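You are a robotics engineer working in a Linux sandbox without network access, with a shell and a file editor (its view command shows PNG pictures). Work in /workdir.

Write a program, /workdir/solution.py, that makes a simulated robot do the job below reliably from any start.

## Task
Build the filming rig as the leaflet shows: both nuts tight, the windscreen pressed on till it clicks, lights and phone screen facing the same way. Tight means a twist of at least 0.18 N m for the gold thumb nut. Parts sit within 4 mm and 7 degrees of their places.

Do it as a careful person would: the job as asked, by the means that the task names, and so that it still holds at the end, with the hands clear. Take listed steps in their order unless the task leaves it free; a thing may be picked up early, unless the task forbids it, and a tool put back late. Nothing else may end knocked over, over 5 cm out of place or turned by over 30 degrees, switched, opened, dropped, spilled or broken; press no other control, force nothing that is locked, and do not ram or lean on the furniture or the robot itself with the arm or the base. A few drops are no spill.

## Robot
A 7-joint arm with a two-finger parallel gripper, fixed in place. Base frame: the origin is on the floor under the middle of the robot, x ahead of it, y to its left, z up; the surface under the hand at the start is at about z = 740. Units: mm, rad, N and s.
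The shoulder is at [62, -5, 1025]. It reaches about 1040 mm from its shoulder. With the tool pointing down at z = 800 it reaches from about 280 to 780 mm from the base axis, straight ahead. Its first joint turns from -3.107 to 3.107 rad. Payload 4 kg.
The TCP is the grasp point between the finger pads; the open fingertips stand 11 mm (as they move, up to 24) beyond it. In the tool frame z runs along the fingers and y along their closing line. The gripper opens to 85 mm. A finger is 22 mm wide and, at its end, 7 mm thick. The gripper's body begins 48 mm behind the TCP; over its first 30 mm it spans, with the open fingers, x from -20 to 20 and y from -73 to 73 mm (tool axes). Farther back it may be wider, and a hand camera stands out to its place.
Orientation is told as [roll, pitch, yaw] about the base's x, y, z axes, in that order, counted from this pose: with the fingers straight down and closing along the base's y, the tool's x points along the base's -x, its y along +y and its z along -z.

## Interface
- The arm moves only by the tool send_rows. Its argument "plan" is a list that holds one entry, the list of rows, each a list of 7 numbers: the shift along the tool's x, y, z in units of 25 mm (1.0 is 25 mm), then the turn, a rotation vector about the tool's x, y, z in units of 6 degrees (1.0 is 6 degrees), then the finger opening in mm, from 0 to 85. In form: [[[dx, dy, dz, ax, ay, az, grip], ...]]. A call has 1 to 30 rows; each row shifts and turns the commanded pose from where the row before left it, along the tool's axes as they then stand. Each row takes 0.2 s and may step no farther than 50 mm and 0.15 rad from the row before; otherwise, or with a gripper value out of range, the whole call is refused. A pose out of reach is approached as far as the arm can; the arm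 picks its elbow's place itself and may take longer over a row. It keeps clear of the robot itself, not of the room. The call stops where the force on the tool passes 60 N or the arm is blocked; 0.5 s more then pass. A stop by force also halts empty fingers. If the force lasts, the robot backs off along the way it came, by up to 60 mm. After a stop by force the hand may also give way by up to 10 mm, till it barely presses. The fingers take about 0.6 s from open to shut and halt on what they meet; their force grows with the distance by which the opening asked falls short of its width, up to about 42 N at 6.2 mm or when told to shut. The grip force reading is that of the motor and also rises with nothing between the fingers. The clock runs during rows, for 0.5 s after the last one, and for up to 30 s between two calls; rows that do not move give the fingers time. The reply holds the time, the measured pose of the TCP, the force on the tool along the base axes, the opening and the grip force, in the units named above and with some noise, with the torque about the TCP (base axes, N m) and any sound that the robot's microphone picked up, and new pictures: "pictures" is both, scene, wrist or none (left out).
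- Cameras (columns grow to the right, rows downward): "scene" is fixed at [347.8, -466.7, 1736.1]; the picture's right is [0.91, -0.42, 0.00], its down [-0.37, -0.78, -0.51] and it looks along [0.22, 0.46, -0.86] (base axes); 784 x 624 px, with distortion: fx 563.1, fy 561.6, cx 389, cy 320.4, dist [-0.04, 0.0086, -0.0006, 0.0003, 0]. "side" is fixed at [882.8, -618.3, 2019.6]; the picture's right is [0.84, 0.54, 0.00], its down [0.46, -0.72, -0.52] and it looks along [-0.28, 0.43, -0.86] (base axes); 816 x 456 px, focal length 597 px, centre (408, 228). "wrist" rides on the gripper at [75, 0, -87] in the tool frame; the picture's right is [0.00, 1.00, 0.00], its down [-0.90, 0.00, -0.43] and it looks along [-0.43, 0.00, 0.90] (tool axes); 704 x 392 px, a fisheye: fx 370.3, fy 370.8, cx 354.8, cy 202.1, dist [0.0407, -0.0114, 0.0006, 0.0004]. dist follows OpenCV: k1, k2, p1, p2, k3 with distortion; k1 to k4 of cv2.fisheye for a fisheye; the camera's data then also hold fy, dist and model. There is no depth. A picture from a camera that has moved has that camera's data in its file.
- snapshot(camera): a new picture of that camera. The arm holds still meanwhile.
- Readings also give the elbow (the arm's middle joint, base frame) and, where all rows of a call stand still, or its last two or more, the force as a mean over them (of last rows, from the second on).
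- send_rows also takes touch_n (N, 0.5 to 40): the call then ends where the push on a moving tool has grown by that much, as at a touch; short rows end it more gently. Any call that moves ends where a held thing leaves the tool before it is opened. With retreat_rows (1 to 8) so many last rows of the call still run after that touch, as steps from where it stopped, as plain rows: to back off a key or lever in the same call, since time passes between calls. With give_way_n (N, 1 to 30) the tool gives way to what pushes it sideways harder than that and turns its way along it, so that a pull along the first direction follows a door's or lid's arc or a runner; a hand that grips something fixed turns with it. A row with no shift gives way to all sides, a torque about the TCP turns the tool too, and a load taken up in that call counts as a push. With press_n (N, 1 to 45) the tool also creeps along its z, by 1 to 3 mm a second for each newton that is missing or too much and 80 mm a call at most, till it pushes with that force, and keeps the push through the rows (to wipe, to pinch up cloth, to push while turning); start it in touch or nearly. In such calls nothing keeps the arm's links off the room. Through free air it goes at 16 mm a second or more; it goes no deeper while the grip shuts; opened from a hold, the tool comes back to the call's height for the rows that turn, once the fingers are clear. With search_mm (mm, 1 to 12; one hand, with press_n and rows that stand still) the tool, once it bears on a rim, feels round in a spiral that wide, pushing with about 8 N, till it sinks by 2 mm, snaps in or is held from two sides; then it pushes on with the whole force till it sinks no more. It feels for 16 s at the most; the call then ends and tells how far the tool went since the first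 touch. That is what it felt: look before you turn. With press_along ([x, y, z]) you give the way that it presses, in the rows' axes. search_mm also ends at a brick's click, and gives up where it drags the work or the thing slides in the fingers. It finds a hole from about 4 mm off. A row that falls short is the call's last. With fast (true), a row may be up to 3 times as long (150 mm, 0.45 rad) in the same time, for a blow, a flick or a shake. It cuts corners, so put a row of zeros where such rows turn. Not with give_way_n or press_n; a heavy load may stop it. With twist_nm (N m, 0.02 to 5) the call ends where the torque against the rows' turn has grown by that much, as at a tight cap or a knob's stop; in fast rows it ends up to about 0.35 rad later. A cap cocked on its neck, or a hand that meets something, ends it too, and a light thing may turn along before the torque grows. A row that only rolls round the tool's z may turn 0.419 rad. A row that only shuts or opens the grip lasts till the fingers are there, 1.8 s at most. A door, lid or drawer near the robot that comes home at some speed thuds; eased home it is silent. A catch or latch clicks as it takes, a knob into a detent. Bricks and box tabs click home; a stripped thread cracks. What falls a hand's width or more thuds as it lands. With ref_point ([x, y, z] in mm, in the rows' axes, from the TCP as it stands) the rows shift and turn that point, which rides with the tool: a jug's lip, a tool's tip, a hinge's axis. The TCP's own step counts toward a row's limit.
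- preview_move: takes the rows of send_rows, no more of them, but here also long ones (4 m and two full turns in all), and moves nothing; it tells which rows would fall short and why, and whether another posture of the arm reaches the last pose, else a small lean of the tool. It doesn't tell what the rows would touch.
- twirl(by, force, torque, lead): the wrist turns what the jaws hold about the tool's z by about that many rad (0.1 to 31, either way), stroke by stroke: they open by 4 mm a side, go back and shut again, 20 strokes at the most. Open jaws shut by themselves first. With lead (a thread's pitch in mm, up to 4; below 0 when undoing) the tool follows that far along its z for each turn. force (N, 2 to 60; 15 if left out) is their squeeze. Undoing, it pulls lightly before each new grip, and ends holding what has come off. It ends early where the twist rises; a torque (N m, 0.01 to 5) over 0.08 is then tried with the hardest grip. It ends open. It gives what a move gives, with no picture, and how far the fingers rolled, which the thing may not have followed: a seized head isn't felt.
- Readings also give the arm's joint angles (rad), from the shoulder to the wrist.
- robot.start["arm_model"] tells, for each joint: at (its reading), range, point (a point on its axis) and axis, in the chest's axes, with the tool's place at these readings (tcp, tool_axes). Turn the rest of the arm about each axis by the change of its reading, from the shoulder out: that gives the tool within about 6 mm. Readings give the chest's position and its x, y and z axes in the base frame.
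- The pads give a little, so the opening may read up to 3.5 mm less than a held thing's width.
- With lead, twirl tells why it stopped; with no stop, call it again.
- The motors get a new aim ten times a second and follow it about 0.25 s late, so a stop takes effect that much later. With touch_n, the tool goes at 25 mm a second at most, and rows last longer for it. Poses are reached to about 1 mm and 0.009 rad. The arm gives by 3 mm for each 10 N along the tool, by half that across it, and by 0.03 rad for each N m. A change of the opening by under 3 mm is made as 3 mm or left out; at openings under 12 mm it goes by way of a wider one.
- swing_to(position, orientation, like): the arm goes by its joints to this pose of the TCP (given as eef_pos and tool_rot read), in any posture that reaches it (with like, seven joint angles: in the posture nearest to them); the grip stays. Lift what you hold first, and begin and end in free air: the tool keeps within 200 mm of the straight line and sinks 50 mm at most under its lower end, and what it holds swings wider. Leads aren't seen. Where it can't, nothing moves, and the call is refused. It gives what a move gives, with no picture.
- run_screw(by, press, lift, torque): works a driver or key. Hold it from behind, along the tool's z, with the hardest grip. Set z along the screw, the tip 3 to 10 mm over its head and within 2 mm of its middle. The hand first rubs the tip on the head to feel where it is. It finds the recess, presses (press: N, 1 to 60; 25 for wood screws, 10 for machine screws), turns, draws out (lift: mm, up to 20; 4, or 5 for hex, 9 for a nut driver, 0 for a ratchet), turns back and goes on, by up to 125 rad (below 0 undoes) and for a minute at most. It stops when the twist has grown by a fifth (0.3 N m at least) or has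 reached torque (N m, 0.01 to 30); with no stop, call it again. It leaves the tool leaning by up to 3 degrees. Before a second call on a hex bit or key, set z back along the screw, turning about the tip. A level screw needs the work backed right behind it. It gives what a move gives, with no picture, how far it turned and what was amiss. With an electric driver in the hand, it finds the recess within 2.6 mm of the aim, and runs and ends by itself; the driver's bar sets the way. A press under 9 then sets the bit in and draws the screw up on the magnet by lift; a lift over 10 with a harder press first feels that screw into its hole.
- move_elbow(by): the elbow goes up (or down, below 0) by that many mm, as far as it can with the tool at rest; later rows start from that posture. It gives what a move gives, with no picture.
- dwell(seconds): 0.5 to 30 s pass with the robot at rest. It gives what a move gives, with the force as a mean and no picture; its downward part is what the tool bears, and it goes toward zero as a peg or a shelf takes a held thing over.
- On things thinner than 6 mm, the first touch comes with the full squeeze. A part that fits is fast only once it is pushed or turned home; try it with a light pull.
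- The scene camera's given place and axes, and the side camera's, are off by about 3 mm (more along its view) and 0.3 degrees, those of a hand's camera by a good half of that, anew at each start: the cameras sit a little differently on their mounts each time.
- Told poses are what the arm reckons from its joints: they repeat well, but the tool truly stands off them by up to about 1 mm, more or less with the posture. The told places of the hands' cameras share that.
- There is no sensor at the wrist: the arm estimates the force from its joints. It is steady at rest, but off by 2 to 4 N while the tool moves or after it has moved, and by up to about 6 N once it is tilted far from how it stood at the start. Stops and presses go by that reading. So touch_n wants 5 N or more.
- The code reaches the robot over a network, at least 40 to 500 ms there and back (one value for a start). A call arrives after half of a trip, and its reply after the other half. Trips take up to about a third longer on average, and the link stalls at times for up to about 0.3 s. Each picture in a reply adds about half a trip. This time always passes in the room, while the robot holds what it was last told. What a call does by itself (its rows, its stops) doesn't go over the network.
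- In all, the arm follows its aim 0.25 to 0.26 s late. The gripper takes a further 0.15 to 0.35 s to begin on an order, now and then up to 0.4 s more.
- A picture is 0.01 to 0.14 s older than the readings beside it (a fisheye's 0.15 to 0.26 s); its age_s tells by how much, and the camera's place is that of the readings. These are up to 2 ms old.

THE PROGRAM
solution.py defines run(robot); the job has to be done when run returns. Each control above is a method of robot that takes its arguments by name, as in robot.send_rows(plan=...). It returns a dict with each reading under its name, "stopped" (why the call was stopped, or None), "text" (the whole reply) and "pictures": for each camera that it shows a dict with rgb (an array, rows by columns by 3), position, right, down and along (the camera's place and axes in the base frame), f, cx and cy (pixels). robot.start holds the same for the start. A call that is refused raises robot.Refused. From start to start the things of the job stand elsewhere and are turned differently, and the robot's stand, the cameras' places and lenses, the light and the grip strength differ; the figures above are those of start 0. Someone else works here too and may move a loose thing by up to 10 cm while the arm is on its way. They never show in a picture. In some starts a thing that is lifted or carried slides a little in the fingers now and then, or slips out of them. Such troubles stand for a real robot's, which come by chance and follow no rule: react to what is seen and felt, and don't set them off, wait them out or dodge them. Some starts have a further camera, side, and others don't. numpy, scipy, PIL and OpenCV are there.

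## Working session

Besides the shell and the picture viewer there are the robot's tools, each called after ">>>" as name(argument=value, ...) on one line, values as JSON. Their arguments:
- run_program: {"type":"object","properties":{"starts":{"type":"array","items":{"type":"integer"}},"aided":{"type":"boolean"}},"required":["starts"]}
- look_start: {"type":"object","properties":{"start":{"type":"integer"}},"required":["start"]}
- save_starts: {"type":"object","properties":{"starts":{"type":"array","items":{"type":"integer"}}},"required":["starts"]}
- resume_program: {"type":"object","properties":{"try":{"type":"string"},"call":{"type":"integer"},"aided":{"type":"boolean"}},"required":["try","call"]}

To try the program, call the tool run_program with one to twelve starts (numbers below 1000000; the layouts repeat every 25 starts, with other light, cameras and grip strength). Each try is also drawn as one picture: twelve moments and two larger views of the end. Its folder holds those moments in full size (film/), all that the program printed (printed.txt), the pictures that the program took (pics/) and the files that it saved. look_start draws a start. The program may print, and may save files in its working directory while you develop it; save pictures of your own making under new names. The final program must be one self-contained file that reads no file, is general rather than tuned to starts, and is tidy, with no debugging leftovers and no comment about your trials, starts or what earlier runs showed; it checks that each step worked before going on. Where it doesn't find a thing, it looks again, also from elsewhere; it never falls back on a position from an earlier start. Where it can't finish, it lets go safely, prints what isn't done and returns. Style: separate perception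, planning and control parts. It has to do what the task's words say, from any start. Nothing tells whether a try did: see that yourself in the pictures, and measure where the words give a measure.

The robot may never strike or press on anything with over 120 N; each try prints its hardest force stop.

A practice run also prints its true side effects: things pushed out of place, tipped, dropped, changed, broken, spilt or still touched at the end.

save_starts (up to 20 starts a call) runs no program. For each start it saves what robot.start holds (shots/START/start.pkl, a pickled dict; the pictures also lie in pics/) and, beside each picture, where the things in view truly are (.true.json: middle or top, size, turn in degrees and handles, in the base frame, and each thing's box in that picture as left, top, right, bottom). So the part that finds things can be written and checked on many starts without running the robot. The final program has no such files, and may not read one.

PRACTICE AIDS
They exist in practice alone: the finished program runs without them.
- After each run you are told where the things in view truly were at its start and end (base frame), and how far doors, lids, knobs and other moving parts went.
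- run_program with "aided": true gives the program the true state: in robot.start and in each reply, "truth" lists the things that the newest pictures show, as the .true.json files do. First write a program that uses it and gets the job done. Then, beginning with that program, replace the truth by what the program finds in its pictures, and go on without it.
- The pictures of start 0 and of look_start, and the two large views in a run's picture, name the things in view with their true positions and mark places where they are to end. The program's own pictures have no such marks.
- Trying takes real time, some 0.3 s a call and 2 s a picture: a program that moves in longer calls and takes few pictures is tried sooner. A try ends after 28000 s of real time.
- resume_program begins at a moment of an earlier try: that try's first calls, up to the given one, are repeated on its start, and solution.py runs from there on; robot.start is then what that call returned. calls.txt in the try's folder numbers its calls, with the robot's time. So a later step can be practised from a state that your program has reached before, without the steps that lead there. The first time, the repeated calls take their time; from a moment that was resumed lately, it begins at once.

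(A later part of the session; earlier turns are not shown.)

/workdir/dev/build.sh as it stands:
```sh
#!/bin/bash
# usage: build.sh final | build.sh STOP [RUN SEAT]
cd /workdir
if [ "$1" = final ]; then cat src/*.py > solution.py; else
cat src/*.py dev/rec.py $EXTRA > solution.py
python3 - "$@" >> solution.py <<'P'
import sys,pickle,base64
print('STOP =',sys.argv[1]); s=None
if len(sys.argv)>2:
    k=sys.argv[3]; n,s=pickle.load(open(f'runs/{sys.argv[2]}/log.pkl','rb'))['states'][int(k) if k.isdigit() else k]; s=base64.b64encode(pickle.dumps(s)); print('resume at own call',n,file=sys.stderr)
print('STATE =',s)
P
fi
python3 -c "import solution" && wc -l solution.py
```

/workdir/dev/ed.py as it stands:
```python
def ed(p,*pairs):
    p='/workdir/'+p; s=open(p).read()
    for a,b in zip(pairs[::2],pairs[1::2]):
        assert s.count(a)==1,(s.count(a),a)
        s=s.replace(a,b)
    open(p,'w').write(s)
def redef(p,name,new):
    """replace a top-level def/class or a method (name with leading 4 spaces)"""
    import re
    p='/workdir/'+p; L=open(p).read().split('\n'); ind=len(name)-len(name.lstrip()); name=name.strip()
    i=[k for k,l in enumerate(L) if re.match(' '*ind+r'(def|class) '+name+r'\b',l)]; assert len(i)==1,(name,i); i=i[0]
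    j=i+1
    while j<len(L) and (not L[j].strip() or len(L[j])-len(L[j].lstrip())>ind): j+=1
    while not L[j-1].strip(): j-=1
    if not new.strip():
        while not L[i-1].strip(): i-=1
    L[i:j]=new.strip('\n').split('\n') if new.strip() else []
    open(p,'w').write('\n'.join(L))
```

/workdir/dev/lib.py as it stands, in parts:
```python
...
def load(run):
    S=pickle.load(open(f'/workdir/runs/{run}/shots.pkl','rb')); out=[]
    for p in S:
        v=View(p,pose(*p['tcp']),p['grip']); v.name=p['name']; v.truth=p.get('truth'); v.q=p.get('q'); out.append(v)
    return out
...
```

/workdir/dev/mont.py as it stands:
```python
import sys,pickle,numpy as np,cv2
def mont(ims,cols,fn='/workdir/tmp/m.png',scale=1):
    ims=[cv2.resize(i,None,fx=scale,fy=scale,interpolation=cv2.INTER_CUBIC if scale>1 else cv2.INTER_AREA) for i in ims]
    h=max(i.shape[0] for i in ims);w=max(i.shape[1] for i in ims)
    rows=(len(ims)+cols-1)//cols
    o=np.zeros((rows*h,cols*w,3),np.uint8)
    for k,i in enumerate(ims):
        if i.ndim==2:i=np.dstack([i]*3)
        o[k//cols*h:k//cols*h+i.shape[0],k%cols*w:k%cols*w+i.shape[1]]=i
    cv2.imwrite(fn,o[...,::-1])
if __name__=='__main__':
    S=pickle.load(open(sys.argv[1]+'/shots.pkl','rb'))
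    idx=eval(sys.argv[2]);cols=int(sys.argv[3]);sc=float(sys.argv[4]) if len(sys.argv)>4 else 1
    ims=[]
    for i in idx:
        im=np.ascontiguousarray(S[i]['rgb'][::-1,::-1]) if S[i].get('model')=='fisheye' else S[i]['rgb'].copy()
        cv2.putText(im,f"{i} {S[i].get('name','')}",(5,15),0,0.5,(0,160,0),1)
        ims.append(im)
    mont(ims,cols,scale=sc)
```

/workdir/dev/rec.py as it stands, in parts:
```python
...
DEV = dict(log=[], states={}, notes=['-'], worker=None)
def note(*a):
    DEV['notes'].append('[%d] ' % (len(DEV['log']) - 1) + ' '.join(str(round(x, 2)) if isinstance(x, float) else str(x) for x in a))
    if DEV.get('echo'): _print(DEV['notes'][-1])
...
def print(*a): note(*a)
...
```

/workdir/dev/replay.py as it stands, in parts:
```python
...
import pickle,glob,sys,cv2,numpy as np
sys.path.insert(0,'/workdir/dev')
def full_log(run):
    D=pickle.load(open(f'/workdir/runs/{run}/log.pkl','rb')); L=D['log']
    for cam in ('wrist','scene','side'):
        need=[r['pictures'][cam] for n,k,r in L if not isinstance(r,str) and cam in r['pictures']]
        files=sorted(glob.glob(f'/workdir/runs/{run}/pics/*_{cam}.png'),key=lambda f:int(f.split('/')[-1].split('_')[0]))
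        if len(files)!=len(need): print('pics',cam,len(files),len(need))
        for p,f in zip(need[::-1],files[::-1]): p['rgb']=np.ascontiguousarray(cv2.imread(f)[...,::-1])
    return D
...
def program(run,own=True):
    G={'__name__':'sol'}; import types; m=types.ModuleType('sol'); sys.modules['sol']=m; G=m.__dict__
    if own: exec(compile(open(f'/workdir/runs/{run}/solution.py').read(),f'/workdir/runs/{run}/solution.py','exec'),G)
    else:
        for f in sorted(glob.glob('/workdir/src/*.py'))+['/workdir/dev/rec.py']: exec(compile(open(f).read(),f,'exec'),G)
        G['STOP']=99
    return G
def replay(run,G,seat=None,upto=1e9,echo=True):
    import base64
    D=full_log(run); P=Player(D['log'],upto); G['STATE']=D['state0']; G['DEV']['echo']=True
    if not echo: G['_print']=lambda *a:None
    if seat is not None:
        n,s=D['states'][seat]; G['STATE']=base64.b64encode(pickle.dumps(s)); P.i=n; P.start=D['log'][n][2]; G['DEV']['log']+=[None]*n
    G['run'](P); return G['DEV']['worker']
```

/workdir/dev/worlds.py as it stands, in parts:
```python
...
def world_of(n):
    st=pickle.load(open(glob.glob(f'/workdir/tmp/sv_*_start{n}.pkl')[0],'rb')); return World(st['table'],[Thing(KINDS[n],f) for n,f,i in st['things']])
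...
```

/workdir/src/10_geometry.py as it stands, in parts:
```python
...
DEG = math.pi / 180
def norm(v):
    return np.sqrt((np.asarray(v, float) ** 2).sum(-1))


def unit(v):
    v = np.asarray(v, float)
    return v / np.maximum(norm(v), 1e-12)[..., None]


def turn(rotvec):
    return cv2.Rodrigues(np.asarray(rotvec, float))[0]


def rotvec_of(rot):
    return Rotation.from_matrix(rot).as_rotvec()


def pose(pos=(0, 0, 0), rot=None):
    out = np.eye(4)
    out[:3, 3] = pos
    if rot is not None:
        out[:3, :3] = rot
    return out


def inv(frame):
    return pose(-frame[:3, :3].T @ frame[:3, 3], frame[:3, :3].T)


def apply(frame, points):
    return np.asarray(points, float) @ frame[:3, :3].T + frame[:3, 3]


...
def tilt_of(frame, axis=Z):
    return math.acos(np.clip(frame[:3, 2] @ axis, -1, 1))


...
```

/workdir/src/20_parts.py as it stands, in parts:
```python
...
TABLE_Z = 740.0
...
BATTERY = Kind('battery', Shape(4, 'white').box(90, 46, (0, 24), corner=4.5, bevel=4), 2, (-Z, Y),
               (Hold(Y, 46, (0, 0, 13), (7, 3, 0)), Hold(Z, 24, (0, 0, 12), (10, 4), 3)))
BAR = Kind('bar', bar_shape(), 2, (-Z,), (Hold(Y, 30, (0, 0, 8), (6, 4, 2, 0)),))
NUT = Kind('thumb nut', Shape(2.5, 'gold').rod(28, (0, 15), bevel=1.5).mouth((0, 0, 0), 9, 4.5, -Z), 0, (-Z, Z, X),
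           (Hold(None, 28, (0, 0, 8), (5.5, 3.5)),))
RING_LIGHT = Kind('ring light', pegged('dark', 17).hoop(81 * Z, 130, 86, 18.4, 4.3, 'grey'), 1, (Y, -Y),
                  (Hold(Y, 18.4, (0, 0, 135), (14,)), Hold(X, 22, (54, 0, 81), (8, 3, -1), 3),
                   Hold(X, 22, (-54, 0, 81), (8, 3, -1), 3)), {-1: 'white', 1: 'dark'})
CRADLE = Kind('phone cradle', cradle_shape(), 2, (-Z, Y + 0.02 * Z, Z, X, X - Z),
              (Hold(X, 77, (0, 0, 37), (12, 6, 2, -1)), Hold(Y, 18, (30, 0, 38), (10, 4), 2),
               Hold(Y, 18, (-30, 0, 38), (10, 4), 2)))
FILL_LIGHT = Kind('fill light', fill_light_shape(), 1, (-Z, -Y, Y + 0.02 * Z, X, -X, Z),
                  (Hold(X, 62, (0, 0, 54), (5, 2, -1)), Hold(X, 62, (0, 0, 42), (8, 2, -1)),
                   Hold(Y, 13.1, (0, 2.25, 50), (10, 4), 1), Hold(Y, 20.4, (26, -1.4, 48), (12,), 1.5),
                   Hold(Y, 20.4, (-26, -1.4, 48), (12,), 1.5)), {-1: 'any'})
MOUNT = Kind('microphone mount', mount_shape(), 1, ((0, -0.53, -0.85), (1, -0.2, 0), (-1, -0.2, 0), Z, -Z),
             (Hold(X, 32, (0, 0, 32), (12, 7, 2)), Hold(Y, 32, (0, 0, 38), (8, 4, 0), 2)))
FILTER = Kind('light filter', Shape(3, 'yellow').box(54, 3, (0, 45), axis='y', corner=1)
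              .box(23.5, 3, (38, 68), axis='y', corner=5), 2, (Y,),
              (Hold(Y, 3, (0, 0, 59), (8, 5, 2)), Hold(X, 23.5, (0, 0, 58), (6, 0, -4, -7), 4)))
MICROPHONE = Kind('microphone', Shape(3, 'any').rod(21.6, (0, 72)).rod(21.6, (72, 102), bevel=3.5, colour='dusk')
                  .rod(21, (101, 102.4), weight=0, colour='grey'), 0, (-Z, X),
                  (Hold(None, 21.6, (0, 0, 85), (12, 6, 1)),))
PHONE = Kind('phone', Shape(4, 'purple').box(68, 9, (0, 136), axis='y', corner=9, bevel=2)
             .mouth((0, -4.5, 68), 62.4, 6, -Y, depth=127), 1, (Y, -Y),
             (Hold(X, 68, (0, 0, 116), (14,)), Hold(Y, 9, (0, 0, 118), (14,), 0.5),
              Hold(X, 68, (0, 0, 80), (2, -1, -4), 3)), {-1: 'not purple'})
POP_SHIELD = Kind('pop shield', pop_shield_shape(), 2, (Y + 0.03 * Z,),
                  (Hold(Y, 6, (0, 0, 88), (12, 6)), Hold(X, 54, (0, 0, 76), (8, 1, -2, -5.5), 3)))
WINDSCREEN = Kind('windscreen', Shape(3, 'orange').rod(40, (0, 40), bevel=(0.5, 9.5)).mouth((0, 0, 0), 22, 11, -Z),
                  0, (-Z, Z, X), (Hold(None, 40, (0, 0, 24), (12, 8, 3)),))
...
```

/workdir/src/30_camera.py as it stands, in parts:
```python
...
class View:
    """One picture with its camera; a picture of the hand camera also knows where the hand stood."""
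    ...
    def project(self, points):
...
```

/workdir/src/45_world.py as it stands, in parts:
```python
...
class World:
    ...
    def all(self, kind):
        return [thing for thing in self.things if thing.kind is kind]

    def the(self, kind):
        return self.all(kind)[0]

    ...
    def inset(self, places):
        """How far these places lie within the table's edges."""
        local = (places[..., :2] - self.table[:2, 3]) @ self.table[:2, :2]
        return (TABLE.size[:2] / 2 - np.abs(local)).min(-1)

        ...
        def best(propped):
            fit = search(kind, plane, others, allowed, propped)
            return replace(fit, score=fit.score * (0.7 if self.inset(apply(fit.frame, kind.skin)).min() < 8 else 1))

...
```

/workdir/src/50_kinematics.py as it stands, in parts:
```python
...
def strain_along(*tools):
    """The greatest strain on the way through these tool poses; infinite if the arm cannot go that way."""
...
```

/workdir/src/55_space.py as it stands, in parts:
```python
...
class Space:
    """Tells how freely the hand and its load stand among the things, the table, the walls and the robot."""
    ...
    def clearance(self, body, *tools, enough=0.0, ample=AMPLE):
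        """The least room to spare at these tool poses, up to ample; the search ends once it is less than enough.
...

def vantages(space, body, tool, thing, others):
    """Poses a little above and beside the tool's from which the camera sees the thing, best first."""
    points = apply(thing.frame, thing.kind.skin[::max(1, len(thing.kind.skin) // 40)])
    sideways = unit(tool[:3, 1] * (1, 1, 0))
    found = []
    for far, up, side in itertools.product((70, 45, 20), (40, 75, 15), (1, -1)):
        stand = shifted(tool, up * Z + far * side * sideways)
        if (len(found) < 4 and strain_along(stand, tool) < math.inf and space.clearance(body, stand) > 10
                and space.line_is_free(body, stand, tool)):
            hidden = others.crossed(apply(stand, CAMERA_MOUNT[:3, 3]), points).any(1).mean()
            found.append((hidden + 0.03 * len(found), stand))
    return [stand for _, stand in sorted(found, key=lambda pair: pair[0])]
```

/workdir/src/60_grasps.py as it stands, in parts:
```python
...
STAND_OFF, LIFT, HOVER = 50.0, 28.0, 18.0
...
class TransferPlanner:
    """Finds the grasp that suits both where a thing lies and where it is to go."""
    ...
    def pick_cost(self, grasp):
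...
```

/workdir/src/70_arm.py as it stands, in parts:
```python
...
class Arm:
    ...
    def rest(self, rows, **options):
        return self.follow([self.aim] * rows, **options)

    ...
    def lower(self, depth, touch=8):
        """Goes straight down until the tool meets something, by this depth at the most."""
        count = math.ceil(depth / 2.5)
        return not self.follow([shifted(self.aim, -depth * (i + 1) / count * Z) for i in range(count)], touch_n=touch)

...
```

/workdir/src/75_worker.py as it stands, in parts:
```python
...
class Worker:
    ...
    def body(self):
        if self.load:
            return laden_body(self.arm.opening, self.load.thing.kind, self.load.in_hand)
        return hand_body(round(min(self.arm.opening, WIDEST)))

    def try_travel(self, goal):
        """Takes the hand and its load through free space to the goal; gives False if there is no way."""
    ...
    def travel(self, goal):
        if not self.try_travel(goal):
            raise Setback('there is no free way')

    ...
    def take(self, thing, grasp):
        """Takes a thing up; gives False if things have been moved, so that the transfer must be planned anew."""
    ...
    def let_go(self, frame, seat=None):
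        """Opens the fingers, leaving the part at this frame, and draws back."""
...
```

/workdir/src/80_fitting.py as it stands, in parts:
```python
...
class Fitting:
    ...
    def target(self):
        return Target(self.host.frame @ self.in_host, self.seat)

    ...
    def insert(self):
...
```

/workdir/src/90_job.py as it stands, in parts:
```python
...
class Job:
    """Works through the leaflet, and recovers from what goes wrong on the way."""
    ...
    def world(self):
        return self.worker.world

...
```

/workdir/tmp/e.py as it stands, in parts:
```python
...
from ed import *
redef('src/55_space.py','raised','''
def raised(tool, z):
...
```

```bash
cd /workdir && cat > dev/touches.py <<'P'
# touches.py RUN... : replays, and stores the state at each first touch of an insertion
import sys; sys.path.insert(0,'/workdir/dev')
from replay import *
for run in sys.argv[1:]:
    G=program(run); out=[]; cur={}
    G['hook'](G['Fitting'],'enter',lambda r,f,*a,**k:(out[-1].update(ok=r),cur.clear()),lambda f,*a,**k:cur.update(f=f,nudge=a[0],pic=len(G['DEV']['log'])-1))
    def low(r,arm,*a,**k):
        f=cur.get('f')
        if f: out.append(dict(call=len(G['DEV']['log'])-1,pic=cur['pic'],kind=f.kind.name,nudge=cur['nudge'],short=f.short,tool=arm.tool,home=f.home,target=f.target.frame,host=f.host.frame,hostkind=f.host.kind.name,entry=f.seat.entry,mount=f.worker.mount_error,in_hand0=f.load.in_hand,force=arm.force-f.idle))
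    G['hook'](G['Arm'],'lower',low)
    replay(run,G,upto=650,echo=False)
    pickle.dump(out,open(f'/workdir/tmp/touch_{run}.pkl','wb'))
P
export OMP_NUM_THREADS=1 OPENBLAS_NUM_THREADS=1
nohup python3 dev/touches.py 023_start125 023_start128 023_start130 023_start126 > tmp/t1.out 2>&1 &
nohup python3 dev/touches.py 023_start143 022_start125 023_start148 023_start142 > tmp/t2.out 2>&1 &
sed -n '1,/^@dataclass/p' src/20_parts.py | head -48; sed -n '/^def fill_light_shape/,/^def mount/p' src/20_parts.py; cat src/50_kinematics.py | grep -A3 "^def "
```

```text
# =====================================================================================
# What is known beforehand: the hand, the parts and the leaflet's plan
# =====================================================================================

TABLE_Z = 740.0
SHOULDER = np.array([60.0, 0.0, 1025.0])
CAMERA_MOUNT = pose((75, 0, -87), turn(-0.4446 * Y) @ turn(math.pi / 2 * Z))
WIDEST = 85.0
PIXEL_MIDDLE = 0.5


def tip_reach(opening):
    """How far the fingertips stand beyond the TCP."""
    return math.sqrt(54.02 ** 2 - (opening / 2 - 6.82) ** 2) - 29.46


def finger_shape(opening):
    shape, tip, inner = Shape(3), tip_reach(opening), opening / 2
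    for side in (1, -1):
        shape.box(22, (side * inner, side * (inner + 1.4)), (tip - 37.3, tip), weight=0.3)
        shape.box(22, (side * (inner + 1.4), side * (inner + 7)), (tip - 37.3, tip))
        shape.box(16, (side * (inner + 7.1), side * (inner + 14)), (tip - 45, tip - 7), weight=0)
        shape.box(40, (side * (inner + 2), side * (inner + 19)), (tip - 58, tip - 38), weight=0)
        shape.box(28, (side * (inner + 17), side * (inner + 33)), (tip - 58, tip - 41), axis='x', corner=6, weight=0)
        for width, near, far in ((28, (inner + 25.5, tip - 50), (59, -65 - 0.26 * opening)),
                                 (40, (inner + 8, tip - 45), (13, -75))):
            near, far = (np.array([0, side * y, z]) for y, z in (near, far))
            shape.prism((near + far) / 2, (width, 15, norm(far - near) + 8), weight=0,
                        rot=turn(swing_between(Z, unit(near - far))))
    return shape.box(40, 136, (-95, -58), weight=0)


def wrist_shape():
    """The hand behind the fingers, with its camera."""
    shape = Shape(20).box(42, 88, (-95, -48), weight=0).rod(80, (-170, -95), weight=0).rod(100, (-350, -170), weight=0)
    shape.box((66, 100), 34, (-116, -81), weight=0).box((30, 70), 34, (-122, -92), weight=0)
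    return shape.box((30, 82), 92, (-162, -132), weight=0).box((-58, -30), 36, (-122, -78), weight=0)


@dataclass
def fill_light_shape():
    shape = pegged('grey', 16).box(62, (-4.3, 8.8), (16, 66), bevel=1).box(62, (-11.6, -4.3), (16, 20), bevel=0.3)
    for side in (1, -1):
        shape.box((side * 22.5, side * 31), (-11.6, -8.8), (16, 60))
        shape.box((side * 27.5, side * 31), (-11.6, -4.3), (16, 60), weight=0.5)
    return shape.mouth((0, -4.4, 42), 51, 0, -Y, depth=39)


def mount_shape():
def tool_of(joints):
    """Where the tool stands at these joint angles."""
    q = joints
    upper = turn(q[0] * Z) @ turn(q[1] * Y)
--
def posture(tool):
    """The joint angles, with the elbow up and the wrist bent down, that give this tool pose; None if out of reach."""
    x, y, z = tool[:3, 3] - WRIST_TO_TCP * tool[:3, 2] - SHOULDER
    bend = (x * x + y * y + z * z - UPPER_ARM ** 2 - FOREARM ** 2) / (2 * UPPER_ARM * FOREARM)
--
def strain_of(joints):
    """Grows as the joints near the ends of their ranges, and as the wrist straightens or bends outward."""
    slack = np.minimum(joints - JOINT_LOW, JOINT_HIGH - joints) / np.array([1, 1, 1, 0.4, 1.2, 0.45, 1.2])
    return float(np.maximum(1 - slack, 0) ** 2 @ (1, 1, 1, 1, 1, 2.5, 1) + 2 * max(abs(joints[4]) - 1.4, 0))
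--
def strain_along(*tools):
    """The greatest strain on the way through these tool poses; infinite if the arm cannot go that way."""
    chain = []
    for tool in tools:
--
def blend(a, b, share):
    """The pose that lies this share of the way from a to b."""
    rotvec = rotvec_of(b[:3, :3] @ a[:3, :3].T)
    return pose(a[:3, 3] + share * (b[:3, 3] - a[:3, 3]), turn(share * rotvec) @ a[:3, :3])
--
def camera_stand(eye, bearing, lean):
    """The tool pose that puts the hand camera at the eye, leaning from straight down toward the bearing."""
    along = heading(bearing) * math.sin(lean) - Z * math.cos(lean)
    right = heading(bearing - math.pi / 2)
```

```bash
cd /workdir && python3 - <<'P'
import sys; sys.path.insert(0,'dev')
from ed import ed, redef
ed('src/55_space.py',"def vantages(space",'''def showing_stands(world, scene):
    """Tool poses over the table, best first, at which the scene camera sees a held part from close by,
    and nearly along the fingers' closing line."""
    rays = scene.rays(scene.middle + np.array(list(itertools.product((0, -190, 190), (0, -130, 130)))))
    found = []
    for ray, far, slant, roll in itertools.product(rays, range(480, 1150, 80), (12, 25), (0, 30, -30)):
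        across, place = unit(np.cross(ray, Z)), scene.eye + far * ray
        closing = turn(slant * DEG * across) @ ray
        approach = turn(roll * DEG * closing) @ np.cross(closing, across)
        cost = far / 200 + slant / 30 + abs(roll) / 30 + max(150 - world.inset(place), 0) / 100
        for side in (1, -1) if place[2] > TABLE_Z + 200 else ():
            tool = pose(place - 50 * approach, np.array([side * np.cross(closing, approach), side * closing, approach]).T)
            found.append((cost + strain_along(tool), tool))
    return [tool for cost, tool in sorted(found, key=lambda pair: pair[0]) if cost < math.inf]


def vantages(space''')
P
cat > dev/x3.py <<'P'

def _collect(j):
    w, arm = j.worker, j.worker.arm
    scene = View(arm.robot.start['pictures']['scene'])
    stands = showing_stands(w.world, scene)
    shots = []
    for kind in (RING_LIGHT, POP_SHIELD, FILTER, PHONE, MICROPHONE, MOUNT, CRADLE, FILL_LIGHT, WINDSCREEN, NUT, BATTERY, BAR):
        try:
            if not w.world.all(kind): continue
            thing = w.world.the(kind)
            for _ in range(3):
                p = TransferPlanner(w.world, thing); best = (math.inf, None)
                for c, _, gs in p.picks:
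                    if c >= best[0]: break
                    for g in gs:
                        if c + g.cost - gs[0].cost + p.pick_cost(g) < best[0]: best = (c + g.cost - gs[0].cost + p.pick_cost(g), g)
                if best[1] is None or w.take(thing, best[1]): break
            if not w.load: continue
            back, learnt = arm.aim, len(DEV['log']) - 2
            space = Space(w.world)
            if any(space.clearance(w.body(), s) > 20 and w.try_travel(s) for s in stands[:10]):
                arm.rest(3, pictures='both')
                shots.append(dict(kind=kind.name, call=len(DEV['log']) - 1, learnt=learnt, in_hand=w.load.in_hand, tool=arm.tool, opening=arm.opening, mount=w.mount_error))
            w.travel(back); arm.lower(LIFT); w.let_go(thing.frame)
        except Setback as e:
            note('Setback', e)
            if w.load: break
    pickle.dump(shots, open('shown.pkl', 'wb'))
    raise KeyboardInterrupt
Job.make_room = _collect
P
export OMP_NUM_THREADS=1 OPENBLAS_NUM_THREADS=1; cat dev/worlds.py | head -20; cat dev/sv.py; python3 - <<'P'
import sys; sys.path.insert(0,'dev'); sys.argv=['x']
from worlds import *
for n in range(100,124):
    w=world_of(n); r=pickle.load(open(glob.glob(f'runs/0[12][90]_start{n}/log.pkl')[0],'rb'))['log'][0][2]
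    sc=View(dict(r['pictures']['scene'],rgb=np.zeros((624,784,3)))); t=time.time(); S=showing_stands(w,sc); s=S[0]
    print(n,len(S),s[:3,3].round(),'far',round(norm(s[:3,3]-sc.eye)),'tilt',round(tilt_of(s,-Z)/DEG),'inset',round(w.inset(s[:3,3])),'mm/px %.2f'%(norm(s[:3,3]-sc.eye)/sc.focal[0]),'strain %.1f'%strain_along(s))
P
```

```text
# planning on the surveyed worlds
exec(open('/workdir/dev/lib.py').read()); exec(open('/workdir/dev/sv.py').read())
def world_of(n):
    st=pickle.load(open(glob.glob(f'/workdir/tmp/sv_*_start{n}.pkl')[0],'rb')); return World(st['table'],[Thing(KINDS[n],f) for n,f,i in st['things']])
if __name__=='__main__':
    for s in map(int,sys.argv[1:]):
        W=world_of(s);b=W.the(BASE);t0=time.time()
        facing,drag,awk=plan_site(W,b.frame,3);t1=time.time()
        b.frame=F=(drag.base_at(b.frame) if drag else b.frame)@facing;c=rehearse(W,F)[0];out=''
        for t in awk:
            out+=' | '+t.kind.name
            for _ in range(3):
                x=plan_transfer(W,t);out+=' %.1f'%x.cost if x else ' NONE'
                if not x: break
                t.frame=x.target.frame
                if tilt_of(t.frame)<.7: break
        print(s,'%4.0f'%(math.atan2(-F[1,1],-F[0,1])/DEG),' '.join('%.0f'%x if x<99 else 'XX' for x in c),'%.0f+%.0fs'%(t1-t0,time.time()-t1),drag and (drag.side,round(drag.angle/DEG),drag.slide) or '',out,flush=True)
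# helpers for survey data
__n=__name__; __name__='x'; exec(open('/workdir/dev/survey.py').read().split("if __name__")[0].replace("exec(open('/workdir/dev/lib.py').read())","")); __name__=__n
def RUN(n): return [d.split('/')[-1] for d in sorted(glob.glob(f'/workdir/runs/*_start{n}'))][-1]
def sv(n,nv=8):
    run=RUN(n); V,b,truth,sc=survey_data(run,nv); st=pickle.load(open(f'/workdir/tmp/sv_{run}.pkl','rb'))
    for v in V: v.correct(st['mount'])
    return V,World(st['table'],[Thing(KINDS[n],f) for n,f,i in st['things']]),truth,sc
def true_of(truth,kind): return [x for x in truth if NAMES.get(kind.name,kind.name) in x['name']]
def true_frame(truth,kind):
    x=true_of(truth,kind)[0]; R=turn(x['yaw']*DEG*Z); return pose(x['centre']-R@kind.middle,R)
100 277 [ 420. -220. 1111.] far 632 tilt 22 inset 172 mm/px 0.98 strain 0.2
101 233 [ 293.  -10. 1071.] far 711 tilt 31 inset 46 mm/px 1.17 strain 0.0
102 238 [ 369.  231. 1251.] far 553 tilt 50 inset 122 mm/px 0.83 strain 0.1
103 171 [ 366. -197. 1256.] far 474 tilt 64 inset 119 mm/px 0.88 strain 0.0
104 225 [ 476.  139. 1043.] far 780 tilt 23 inset 178 mm/px 1.39 strain 0.1
105 297 [ 324. -393. 1157.] far 552 tilt 27 inset 77 mm/px 0.84 strain 0.0
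106 265 [ 395. -322. 1147.] far 472 tilt 39 inset 97 mm/px 0.68 strain 0.1
107 208 [ 359. -246. 1099.] far 951 tilt 43 inset 112 mm/px 1.16 strain 0.1
108 301 [ 421.  179. 1082.] far 780 tilt 16 inset 172 mm/px 1.08 strain 0.2
109 185 [ 431. -140. 1011.] far 700 tilt 40 inset 183 mm/px 1.01 strain 0.2
110 349 [ 385. -158. 1086.] far 711 tilt 25 inset 137 mm/px 0.98 strain 0.1
111 203 [ 283. -445. 1398.] far 632 tilt 44 inset -15 mm/px 0.77 strain 0.0
112 273 [ 435. -341. 1270.] far 472 tilt 55 inset 138 mm/px 0.69 strain 0.2
113 207 [ 381.  426. 1253.] far 472 tilt 57 inset 131 mm/px 0.92 strain 0.1
114 249 [ 388. -402. 1190.] far 791 tilt 41 inset 140 mm/px 0.97 strain 0.0
115 347 [ 411. -151. 1106.] far 951 tilt 21 inset 162 mm/px 1.16 strain 0.1
116 255 [  21. -664. 1122.] far 552 tilt 47 inset 159 mm/px 0.90 strain 0.0
117 213 [ 296.  325. 1315.] far 474 tilt 55 inset 49 mm/px 0.67 strain 0.0
118 184 [ 238.  400. 1158.] far 713 tilt 48 inset 151 mm/px 1.19 strain 0.0
119 88 [ 416.  -57. 1050.] far 703 tilt 52 inset 170 mm/px 1.03 strain 0.1
120 296 [ 406. -153. 1046.] far 711 tilt 31 inset 158 mm/px 0.98 strain 0.3
121 253 [ 427. -249. 1107.] far 1031 tilt 20 inset 129 mm/px 1.26 strain 0.0
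122 292 [ 376. -257. 1156.] far 552 tilt 24 inset 154 mm/px 0.77 strain 0.3
123 283 [ 471. -173. 1212.] far 871 tilt 29 inset 190 mm/px 1.06 strain 0.0
```

```bash
cd /workdir && sed -i 's|cost = far / 200 + slant / 30 + abs(roll) / 30 + max(150 - world.inset(place), 0) / 100|cost = 4.5 * far / scene.focal[0] + (slant + abs(roll)) / 30 + max(100 - world.inset(place), 0) / 100|' src/55_space.py && EXTRA=dev/x3.py dev/build.sh 99
```

```text
2926 solution.py
```

>>> run_program(starts=[150,151,154,161,168,171], aided=true)

```text
start 150: the program ran to its end; ended at 523 s after 232 calls; force stops 0; side effects: none; picture: runs/024_start150/film.png
truly, at the start (base frame, mm): filming rig base middle [517.0, 259.0, 786.0], turned -175.0 degrees; white battery pack middle [485.0, 477.0, 752.0], turned 11.0 degrees; pink rig bar middle [707.0, 115.0, 748.0], turned -87.0 degrees; stand ring light middle [597.0, -315.0, 827.0], turned 180.0 degrees; blue phone cradle middle [460.0, -249.0, 773.0], turned 67.0 degrees; grey fill light middle [493.0, -3.0, 751.0], turned -13.0 degrees; red microphone mount middle [675.0, -370.0, 760.0], turned -108.0 degrees; black pop shield middle [597.0, -45.0, 806.0], turned 180.0 degrees; purple phone middle [602.0, 494.0, 814.0], turned 17.0 degrees; yellow light filter middle [622.0, 427.0, 780.0], turned 17.0 degrees; silver pencil microphone middle [635.0, 383.0, 797.0], turned 17.0 degrees; gold thumb nut middle [660.0, -162.0, 747.0], turned 88.0 degrees; gold thumb nut middle [707.0, -177.0, 747.0], turned -169.0 degrees; orange windscreen middle [654.0, 560.0, 760.0], turned -175.0 degrees
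truly, at the end (base frame, mm): filming rig base middle [517.0, 259.0, 786.0], turned -175.0 degrees; white battery pack middle [485.0, 477.0, 752.0], turned 11.0 degrees; pink rig bar middle [707.0, 116.0, 748.0], turned -87.0 degrees; stand ring light middle [597.0, -315.0, 827.0], turned 180.0 degrees; blue phone cradle middle [460.0, -250.0, 774.0], turned 66.0 degrees; grey fill light middle [493.0, -2.0, 751.0], turned -13.0 degrees; red microphone mount middle [675.0, -370.0, 760.0], turned -108.0 degrees; black pop shield middle [597.0, -46.0, 806.0], turned 180.0 degrees; purple phone middle [602.0, 494.0, 814.0], turned 17.0 degrees; yellow light filter middle [622.0, 427.0, 780.0], turned 17.0 degrees; silver pencil microphone middle [635.0, 382.0, 797.0], turned 17.0 degrees; gold thumb nut middle [660.0, -163.0, 747.0], turned 87.0 degrees; gold thumb nut middle [707.0, -177.0, 747.0], turned -169.0 degrees; orange windscreen middle [656.0, 559.0, 760.0], turned -176.0 degrees; filming rig leaflet middle [872.0, 45.0, 873.0], turned -82.0 degrees; peg block middle [597.0, -180.0, 751.0], turned -90.0 degrees
[227]   learn [ 0.22  0.   -0.01] [ 0.02  0.09 -0.01]  T[ 0.4 -0.1  0.2] t0

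start 151: the program ran to its end; ended at 568 s after 259 calls; force stops 0; side effects: none; picture: runs/024_start151/film.png
truly, at the start (base frame, mm): filming rig base middle [562.0, 214.0, 786.0], turned 79.0 degrees; white battery pack middle [346.0, 356.0, 752.0], turned 6.0 degrees; pink rig bar middle [704.0, 388.0, 748.0], turned 88.0 degrees; stand ring light middle [634.0, -232.0, 827.0], turned 169.0 degrees; blue phone cradle middle [412.0, 28.0, 773.0], turned 23.0 degrees; grey fill light middle [396.0, -76.0, 751.0], turned -84.0 degrees; red microphone mount middle [570.0, -196.0, 760.0], turned 84.0 degrees; black pop shield middle [684.0, 33.0, 806.0], turned 169.0 degrees; purple phone middle [617.0, 526.0, 814.0], turned -16.0 degrees; yellow light filter middle [598.0, 458.0, 780.0], turned -16.0 degrees; silver pencil microphone middle [585.0, 414.0, 797.0], turned -16.0 degrees; gold thumb nut middle [470.0, -238.0, 747.0], turned 151.0 degrees; gold thumb nut middle [447.0, 92.0, 747.0], turned 158.0 degrees; orange windscreen middle [475.0, 367.0, 760.0], turned -14.0 degrees; peg block middle [659.0, -99.0, 751.0], turned -101.0 degrees
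truly, at the end (base frame, mm): filming rig base middle [562.0, 214.0, 786.0], turned 79.0 degrees; white battery pack middle [347.0, 356.0, 752.0], turned 6.0 degrees; pink rig bar middle [705.0, 389.0, 749.0], turned 88.0 degrees; stand ring light middle [634.0, -232.0, 827.0], turned 169.0 degrees; blue phone cradle middle [412.0, 29.0, 774.0], turned 23.0 degrees; grey fill light middle [397.0, -75.0, 751.0], turned -84.0 degrees; red microphone mount middle [571.0, -196.0, 760.0], turned 86.0 degrees; black pop shield middle [684.0, 34.0, 806.0], turned 169.0 degrees; purple phone middle [521.0, 491.0, 744.0], turned -28.0 degrees; yellow light filter middle [664.0, 468.0, 742.0], turned -31.0 degrees; silver pencil microphone middle [585.0, 412.0, 797.0], turned -14.0 degrees; gold thumb nut middle [470.0, -238.0, 747.0], turned 151.0 degrees; gold thumb nut middle [447.0, 92.0, 747.0], turned 158.0 degrees; orange windscreen middle [475.0, 367.0, 760.0], turned -17.0 degrees; slotted block middle [600.0, 465.0, 752.0], turned 74.0 degrees; filming rig leaflet middle [862.0, 19.0, 873.0], turned -90.0 degrees
[251] REFUSED swing_to it found no way there; nothing moved

start 154: the program ran to its end; ended at 575 s after 255 calls; force stops 0; side effects: none; picture: runs/024_start154/film.png
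truly, at the start (base frame, mm): filming rig base middle [612.0, 135.0, 786.0], turned -90.0 degrees; white battery pack middle [484.0, 469.0, 752.0], turned 13.0 degrees; pink rig bar middle [467.0, 195.0, 748.0], turned -104.0 degrees; stand ring light middle [626.0, -345.0, 827.0], turned 176.0 degrees; blue phone cradle middle [487.0, -205.0, 773.0], turned -109.0 degrees; grey fill light middle [727.0, -140.0, 751.0], turned 30.0 degrees; red microphone mount middle [776.0, 46.0, 760.0], turned 143.0 degrees; black pop shield middle [645.0, -76.0, 806.0], turned 176.0 degrees; purple phone middle [591.0, 457.0, 814.0], turned 25.0 degrees; yellow light filter middle [620.0, 393.0, 780.0], turned 25.0 degrees; silver pencil microphone middle [639.0, 351.0, 797.0], turned 25.0 degrees; gold thumb nut middle [472.0, -45.0, 747.0], turned 150.0 degrees; gold thumb nut middle [707.0, 112.0, 747.0], turned 33.0 degrees; orange windscreen middle [830.0, 364.0, 760.0], turned 74.0 degrees; slotted block middle [616.0, 401.0, 752.0], turned 115.0 degrees
truly, at the end (base frame, mm): filming rig base middle [612.0, 135.0, 786.0], turned -90.0 degrees; white battery pack middle [485.0, 469.0, 752.0], turned 13.0 degrees; pink rig bar middle [467.0, 196.0, 748.0], turned -104.0 degrees; stand ring light middle [626.0, -345.0, 827.0], turned 176.0 degrees; blue phone cradle middle [486.0, -206.0, 774.0], turned -109.0 degrees; grey fill light middle [727.0, -139.0, 751.0], turned 31.0 degrees; red microphone mount middle [776.0, 47.0, 760.0], turned 143.0 degrees; black pop shield middle [645.0, -75.0, 806.0], turned 176.0 degrees; purple phone middle [564.0, 541.0, 744.0], turned 26.0 degrees; yellow light filter middle [620.0, 391.0, 780.0], turned 24.0 degrees; silver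 pencil microphone middle [639.0, 349.0, 797.0], turned 31.0 degrees; gold thumb nut middle [473.0, -44.0, 747.0], turned 150.0 degrees; gold thumb nut middle [707.0, 112.0, 747.0], turned 33.0 degrees; orange windscreen middle [830.0, 364.0, 760.0], turned 68.0 degrees; slotted block middle [617.0, 399.0, 752.0], turned 114.0 degrees; peg block middle [636.0, -210.0, 751.0], turned -94.0 degrees
[246]   learn [ 0.02 -0.03 -0.01] [0.04 0.11 0.09]  T[ 1.5 -1.6 -0.1] t0

start 161: the program ran to its end; ended at 579 s after 251 calls; force stops 0; side effects: none; picture: runs/024_start161/film.png
truly, at the start (base frame, mm): filming rig base middle [608.0, 138.0, 786.0], turned -90.0 degrees; white battery pack middle [372.0, 173.0, 752.0], turned -128.0 degrees; pink rig bar middle [715.0, 135.0, 748.0], turned -90.0 degrees; stand ring light middle [621.0, -347.0, 827.0], turned -175.0 degrees; blue phone cradle middle [452.0, -33.0, 773.0], turned -112.0 degrees; grey fill light middle [486.0, -242.0, 751.0], turned -113.0 degrees; red microphone mount middle [539.0, -8.0, 760.0], turned -109.0 degrees; black pop shield middle [598.0, -78.0, 806.0], turned -175.0 degrees; purple phone middle [649.0, 476.0, 814.0], turned -20.0 degrees; yellow light filter middle [625.0, 410.0, 780.0], turned -20.0 degrees; silver pencil microphone middle [609.0, 367.0, 797.0], turned -20.0 degrees; gold thumb nut middle [488.0, 187.0, 747.0], turned -90.0 degrees; gold thumb nut middle [799.0, -38.0, 747.0], turned -88.0 degrees; orange windscreen middle [537.0, 623.0, 760.0], turned -114.0 degrees; slotted block middle [628.0, 419.0, 752.0], turned 70.0 degrees
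truly, at the end (base frame, mm): filming rig base middle [608.0, 138.0, 786.0], turned -90.0 degrees; white battery pack middle [372.0, 173.0, 752.0], turned -127.0 degrees; pink rig bar middle [715.0, 135.0, 748.0], turned -90.0 degrees; stand ring light middle [620.0, -347.0, 827.0], turned -176.0 degrees; blue phone cradle middle [452.0, -32.0, 774.0], turned -111.0 degrees; grey fill light middle [486.0, -242.0, 751.0], turned -114.0 degrees; red microphone mount middle [539.0, -9.0, 760.0], turned -109.0 degrees; black pop shield middle [598.0, -78.0, 807.0], turned -175.0 degrees; purple phone middle [650.0, 475.0, 814.0], turned -20.0 degrees; yellow light filter middle [625.0, 410.0, 780.0], turned -20.0 degrees; silver pencil microphone middle [608.0, 367.0, 797.0], turned -20.0 degrees; gold thumb nut middle [488.0, 187.0, 747.0], turned -90.0 degrees; gold thumb nut middle [844.0, 11.0, 747.0], turned -87.0 degrees; orange windscreen middle [537.0, 624.0, 760.0], turned -112.0 degrees; filming rig leaflet middle [907.0, 266.0, 873.0], turned -79.0 degrees; slotted block middle [628.0, 418.0, 752.0], turned 70.0 degrees
[242]   learn [-0.03  0.01 -0.02] [0.03 0.2  0.14]  T[ 1.   0.8 -0.4] t0

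start 168: the program ran to its end; ended at 603 s after 236 calls; force stops 0; side effects: none; picture: runs/024_start168/film.png
truly, at the start (base frame, mm): filming rig base middle [357.0, 378.0, 786.0], turned 56.0 degrees; white battery pack middle [179.0, 449.0, 752.0], turned -40.0 degrees; pink rig bar middle [458.0, 558.0, 748.0], turned -43.0 degrees; stand ring light middle [716.0, 200.0, 827.0], turned -135.0 degrees; blue phone cradle middle [658.0, 327.0, 773.0], turned -55.0 degrees; grey fill light middle [736.0, 144.0, 751.0], turned 128.0 degrees; red microphone mount middle [470.0, 160.0, 760.0], turned -15.0 degrees; black pop shield middle [525.0, 390.0, 806.0], turned -135.0 degrees; purple phone middle [122.0, 826.0, 814.0], turned 37.0 degrees; yellow light filter middle [163.0, 770.0, 780.0], turned 37.0 degrees; silver pencil microphone middle [191.0, 733.0, 797.0], turned 37.0 degrees; gold thumb nut middle [447.0, 248.0, 747.0], turned -165.0 degrees; gold thumb nut middle [528.0, 277.0, 747.0], turned -126.0 degrees; orange windscreen middle [84.0, 622.0, 760.0], turned -90.0 degrees; slotted block middle [158.0, 778.0, 752.0], turned 127.0 degrees
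truly, at the end (base frame, mm): filming rig base middle [357.0, 378.0, 786.0], turned 56.0 degrees; white battery pack middle [179.0, 449.0, 752.0], turned -40.0 degrees; pink rig bar middle [459.0, 559.0, 756.0], turned -43.0 degrees; stand ring light middle [716.0, 200.0, 827.0], turned -135.0 degrees; blue phone cradle middle [658.0, 327.0, 774.0], turned -55.0 degrees; grey fill light middle [736.0, 144.0, 751.0], turned 128.0 degrees; red microphone mount middle [470.0, 160.0, 760.0], turned -15.0 degrees; black pop shield middle [557.0, 405.0, 764.0], turned 171.0 degrees; purple phone middle [122.0, 827.0, 814.0], turned 37.0 degrees; yellow light filter middle [214.0, 809.0, 767.0], turned -52.0 degrees; silver pencil microphone middle [190.0, 733.0, 797.0], turned 33.0 degrees; gold thumb nut middle [447.0, 248.0, 747.0], turned -165.0 degrees; gold thumb nut middle [527.0, 278.0, 747.0], turned -140.0 degrees; orange windscreen middle [84.0, 622.0, 760.0], turned -86.0 degrees; filming rig leaflet middle [488.0, 796.0, 873.0], turned -31.0 degrees; peg block middle [620.0, 295.0, 751.0], turned -45.0 degrees
[225]   learn [0.07 0.01 0.  ] [0.01 0.07 0.01]  T[-0.5 -0.   0.7] t0

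start 171: the program ran to its end; ended at 699 s after 263 calls; force stops 0; side effects: none; picture: runs/024_start171/film.png
truly, at the start (base frame, mm): filming rig base middle [570.0, 139.0, 786.0], turned 179.0 degrees; white battery pack middle [420.0, 292.0, 752.0], turned 47.0 degrees; pink rig bar middle [744.0, 108.0, 748.0], turned -89.0 degrees; stand ring light middle [632.0, -340.0, 827.0], turned -177.0 degrees; blue phone cradle middle [720.0, -433.0, 773.0], turned -141.0 degrees; grey fill light middle [781.0, -234.0, 750.0], turned 36.0 degrees; red microphone mount middle [440.0, 7.0, 760.0], turned 123.0 degrees; black pop shield middle [620.0, -70.0, 806.0], turned -177.0 degrees; purple phone middle [627.0, 460.0, 814.0], turned -1.0 degrees; yellow light filter middle [625.0, 390.0, 780.0], turned -1.0 degrees; silver pencil microphone middle [625.0, 344.0, 797.0], turned -1.0 degrees; gold thumb nut middle [697.0, -159.0, 747.0], turned -173.0 degrees; gold thumb nut middle [483.0, -100.0, 747.0], turned 167.0 degrees; orange windscreen middle [718.0, 423.0, 760.0], turned -134.0 degrees
truly, at the end (base frame, mm): filming rig base middle [570.0, 139.0, 786.0], turned 179.0 degrees; white battery pack middle [420.0, 292.0, 752.0], turned 47.0 degrees; pink rig bar middle [744.0, 109.0, 748.0], turned -89.0 degrees; stand ring light middle [632.0, -340.0, 827.0], turned -177.0 degrees; blue phone cradle middle [721.0, -432.0, 774.0], turned -140.0 degrees; grey fill light middle [783.0, -235.0, 750.0], turned 36.0 degrees; red microphone mount middle [440.0, 7.0, 760.0], turned 123.0 degrees; black pop shield middle [620.0, -70.0, 807.0], turned -178.0 degrees; purple phone middle [626.0, 542.0, 757.0], turned -2.0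 degrees; yellow light filter middle [625.0, 390.0, 780.0], turned -1.0 degrees; silver pencil microphone middle [625.0, 344.0, 797.0], turned 0.0 degrees; gold thumb nut middle [697.0, -159.0, 747.0], turned -173.0 degrees; gold thumb nut middle [483.0, -100.0, 747.0], turned 168.0 degrees; orange windscreen middle [718.0, 423.0, 760.0], turned -132.0 degrees; filming rig leaflet middle [886.0, 159.0, 873.0], turned -87.0 degrees; slotted block middle [626.0, 399.0, 752.0], turned 89.0 degrees
[254]   learn [-0.17  0.01 -0.01] [0.04 0.12 0.03]  T[ 0.5 -1.2 -0.6] t0
```

```bash
cd /workdir && cat > dev/shown.py <<'P'
exec(open('/workdir/dev/lib.py').read())
import replay as _rp
KINDS = {k.name: k for k in list(globals().values()) if isinstance(k, Kind)}
def shown():
    try: return pickle.load(open('/workdir/tmp/shown_all.pkl','rb'))
    except FileNotFoundError: pass
    out=[]
    for d in sorted(glob.glob('/workdir/runs/024_*')):
        run=d.split('/')[-1]; L=_rp.full_log(run)['log']
        for s in pickle.load(open(d+'/shown.pkl','rb')):
            r=L[s['call']][2]; r0=L[s['learnt']][2]
            out.append(dict(s,run=run[-3:],scene=r['pictures']['scene'],wrist=r['pictures']['wrist'],truth=r.get('truth'),first=r0['pictures']['wrist'],opening0=r0['grip_width']))
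    pickle.dump(out,open('/workdir/tmp/shown_all.pkl','wb')); return out
P
export OMP_NUM_THREADS=1; python3 - <<'P'
exec(open('dev/shown.py').read())
S=shown(); ims=[]
for k,run in [('ring light','150'),('pop shield','151'),('light filter','154'),('phone','161'),('microphone mount','168'),('fill light','171'),('thumb nut','150'),('windscreen','161')]:
    s=[s for s in S if s['kind']==k and s['run']==run][0]; v=View(s['scene'],s['tool'],s['opening'])
    c=v.project(apply(s['tool'],(0,0,25.))).astype(int); r=int(120*v.focal[0]/norm(v.eye-s['tool'][:3,3]))
    im=cv2.getRectSubPix(v.rgb,(int(1.4*r),2*r),tuple(map(float,c))); ims.append(cv2.resize(im,(280,400),interpolation=cv2.INTER_CUBIC))
mont(ims,4,scale=1)
import collections
for f in sorted(glob.glob('tmp/touch_*.pkl')):
    for t in pickle.load(open(f,'rb')):
        if t['kind'] in('light filter','pop shield') and t['nudge']==0:
            tip=-14*Z if 'pop' in t['kind'] else 0*Z
            e=inv(t['target'])@t['tool']@inv(t['home'])@t['target']
            print(f[10:-4],t['call'],t['kind'][:3],t['ok'],'tip',apply(e,tip),'rot',rotvec_of(e[:3,:3])/DEG,'F',(t['force']@t['target'][:3,:3]).round(1),'tilt',round(tilt_of(t['tool'],-Z)/DEG))
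P
```

```text
Traceback (most recent call last):
  File "<stdin>", line 4, in <module>
IndexError: list index out of range
```

View /workdir/tmp/m.png

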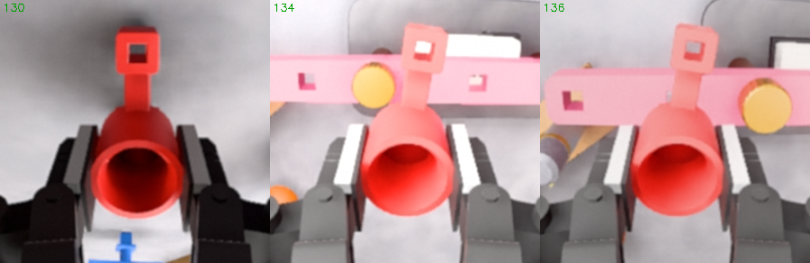

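```bash
cd /workdir && export OMP_NUM_THREADS=1; grep -h "Setback\|survey" runs/024_*/notes.txt | cut -c1-100; python3 - <<'P'
exec(open('dev/shown.py').read())
S=shown(); ims=[]
for r in sorted({s['run'] for s in S}): print(r,[s['kind'][:7] for s in S if s['run']==r])
for k,run in [('ring light',0),('pop shield',1),('light filter',2),('phone',3),('microphone mount',4),('fill light',-1),('thumb nut',0),('windscreen',3)]:
    s=[s for s in S if s['kind']==k][run]; v=View(s['scene'],s['tool'],s['opening'])
    c=v.project(apply(s['tool'],(0,0,25.))).astype(int); r=int(130*v.focal[0]/norm(v.eye-s['tool'][:3,3]))
    im=cv2.getRectSubPix(v.rgb,(int(1.4*r),2*r),tuple(map(float,c))); ims.append(cv2.resize(im,(280,400),interpolation=cv2.INTER_CUBIC))
mont(ims,4,scale=1)
for f in sorted(glob.glob('tmp/touch_*.pkl')):
    for t in pickle.load(open(f,'rb')):
        if t['kind'] in('light filter','pop shield') and t['nudge']==0:
            tip=-14*Z if 'pop' in t['kind'] else 0*Z
            e=inv(t['target'])@t['tool']@inv(t['home'])@t['target']
            print(f[10:-4],t['call'],t['kind'][:3],t['ok'],'tip',apply(e,tip).round(1),'rot',(rotvec_of(e[:3,:3])/DEG).round(1),'F',(t['force']@t['target'][:3,:3]).round(1),'tilt',round(tilt_of(t['tool'],-Z)/DEG))
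P
```

```text
[20] survey []
[20] survey []
[19] survey []
[20] survey []
[18] survey []
[31] survey []
150 ['light f', 'phone', 'fill li', 'windscr', 'battery']
151 ['ring li', 'pop shi', 'light f', 'phone', 'microph', 'microph', 'phone c', 'fill li', 'windscr', 'thumb n', 'battery', 'bar']
154 ['ring li', 'pop shi', 'light f', 'phone', 'microph', 'microph', 'phone c', 'fill li', 'windscr', 'thumb n', 'battery', 'bar']
161 ['ring li', 'pop shi', 'light f', 'phone', 'microph', 'microph', 'phone c', 'fill li', 'windscr', 'thumb n', 'battery', 'bar']
168 ['ring li', 'pop shi', 'light f', 'phone', 'microph', 'microph', 'phone c', 'windscr', 'thumb n', 'battery', 'bar']
171 ['ring li', 'pop shi', 'light f', 'phone', 'microph', 'microph', 'phone c', 'fill li', 'windscr', 'thumb n', 'battery', 'bar']
022_start125 369 lig True tip [-0.9 -0.3 32.6] rot [ 0.1  0.1 -0.1] F [ 1.8 -0.5  0.4] tilt 8
022_start125 403 pop True tip [ -0.4  -0.9 -14.8] rot [ 0.2  0.1 -0.2] F [0.7 0.5 3.4] tilt 0
023_start125 355 lig False tip [-0.1 -0.1 46.3] rot [0.1 0.2 0.2] F [-0.3 -0.9  1.8] tilt 7
023_start125 364 lig False tip [ 0.2 -0.2 46.4] rot [ 0.   0.  -0.1] F [ 0.2 -1.6  2.7] tilt 7
023_start125 410 pop True tip [  0.4  -1.1 -14.4] rot [-0.2  0.1 -0.2] F [0.1 0.6 1.7] tilt 0
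023_start126 499 lig False tip [-0.4  0.4 48.1] rot [-0.   0.   0.1] F [-0.8 -0.7  0.4] tilt 8
023_start126 510 lig False tip [-0.7 -1.  45.8] rot [ 0.3  0.3 -0.2] F [-1.6  0.7  0.6] tilt 7
023_start126 560 lig True tip [-1.8 -0.3 28.5] rot [0.1 0.4 0.2] F [-0.5 -1.2  0.1] tilt 6
023_start126 610 pop False tip [ 0.3 -2.5 -4. ] rot [-0.3 -0.1 -0.2] F [0.2 0.8 1.7] tilt 1
023_start126 620 pop True tip [ 1.1 -1.3 -4.5] rot [-0.2 -0.5 -0.1] F [0.8 0.6 2.2] tilt 1
023_start128 372 lig False tip [-0.7  0.2 44.7] rot [-0.1  0.2  0.2] F [-1.2  0.7  0.7] tilt 15
023_start128 382 lig True tip [-0.4 -0.1 32. ] rot [-0.1  0.  -0.4] F [-0.2  0.3  0.5] tilt 15
023_start128 417 pop True tip [  0.2  -1.1 -15.2] rot [-0.2 -0.   0.1] F [ 0.5 -1.   0.8] tilt 0
023_start130 321 lig True tip [-0.3  0.  34.9] rot [ 0.  -0.  -0.3] F [-0.   0.2  1.1] tilt 0
023_start130 368 pop True tip [ -0.1  -0.7 -15.3] rot [ 0.1  0.2 -0.1] F [-0.6  0.3  1.9] tilt 0
023_start143 354 lig True tip [-1.   0.6 32.2] rot [ 0.3  0.3 -0.1] F [ 0.  -0.5  0.7] tilt 22
023_start143 390 pop True tip [ -0.1  -0.9 -14.4] rot [ 0.  -0.   0.1] F [0.6 0.  1.2] tilt 0
023_start148 402 lig True tip [ 0.1 -1.5 32.5] rot [-0.1  0.1 -0. ] F [-0.7  0.5 -1. ] tilt 8
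```

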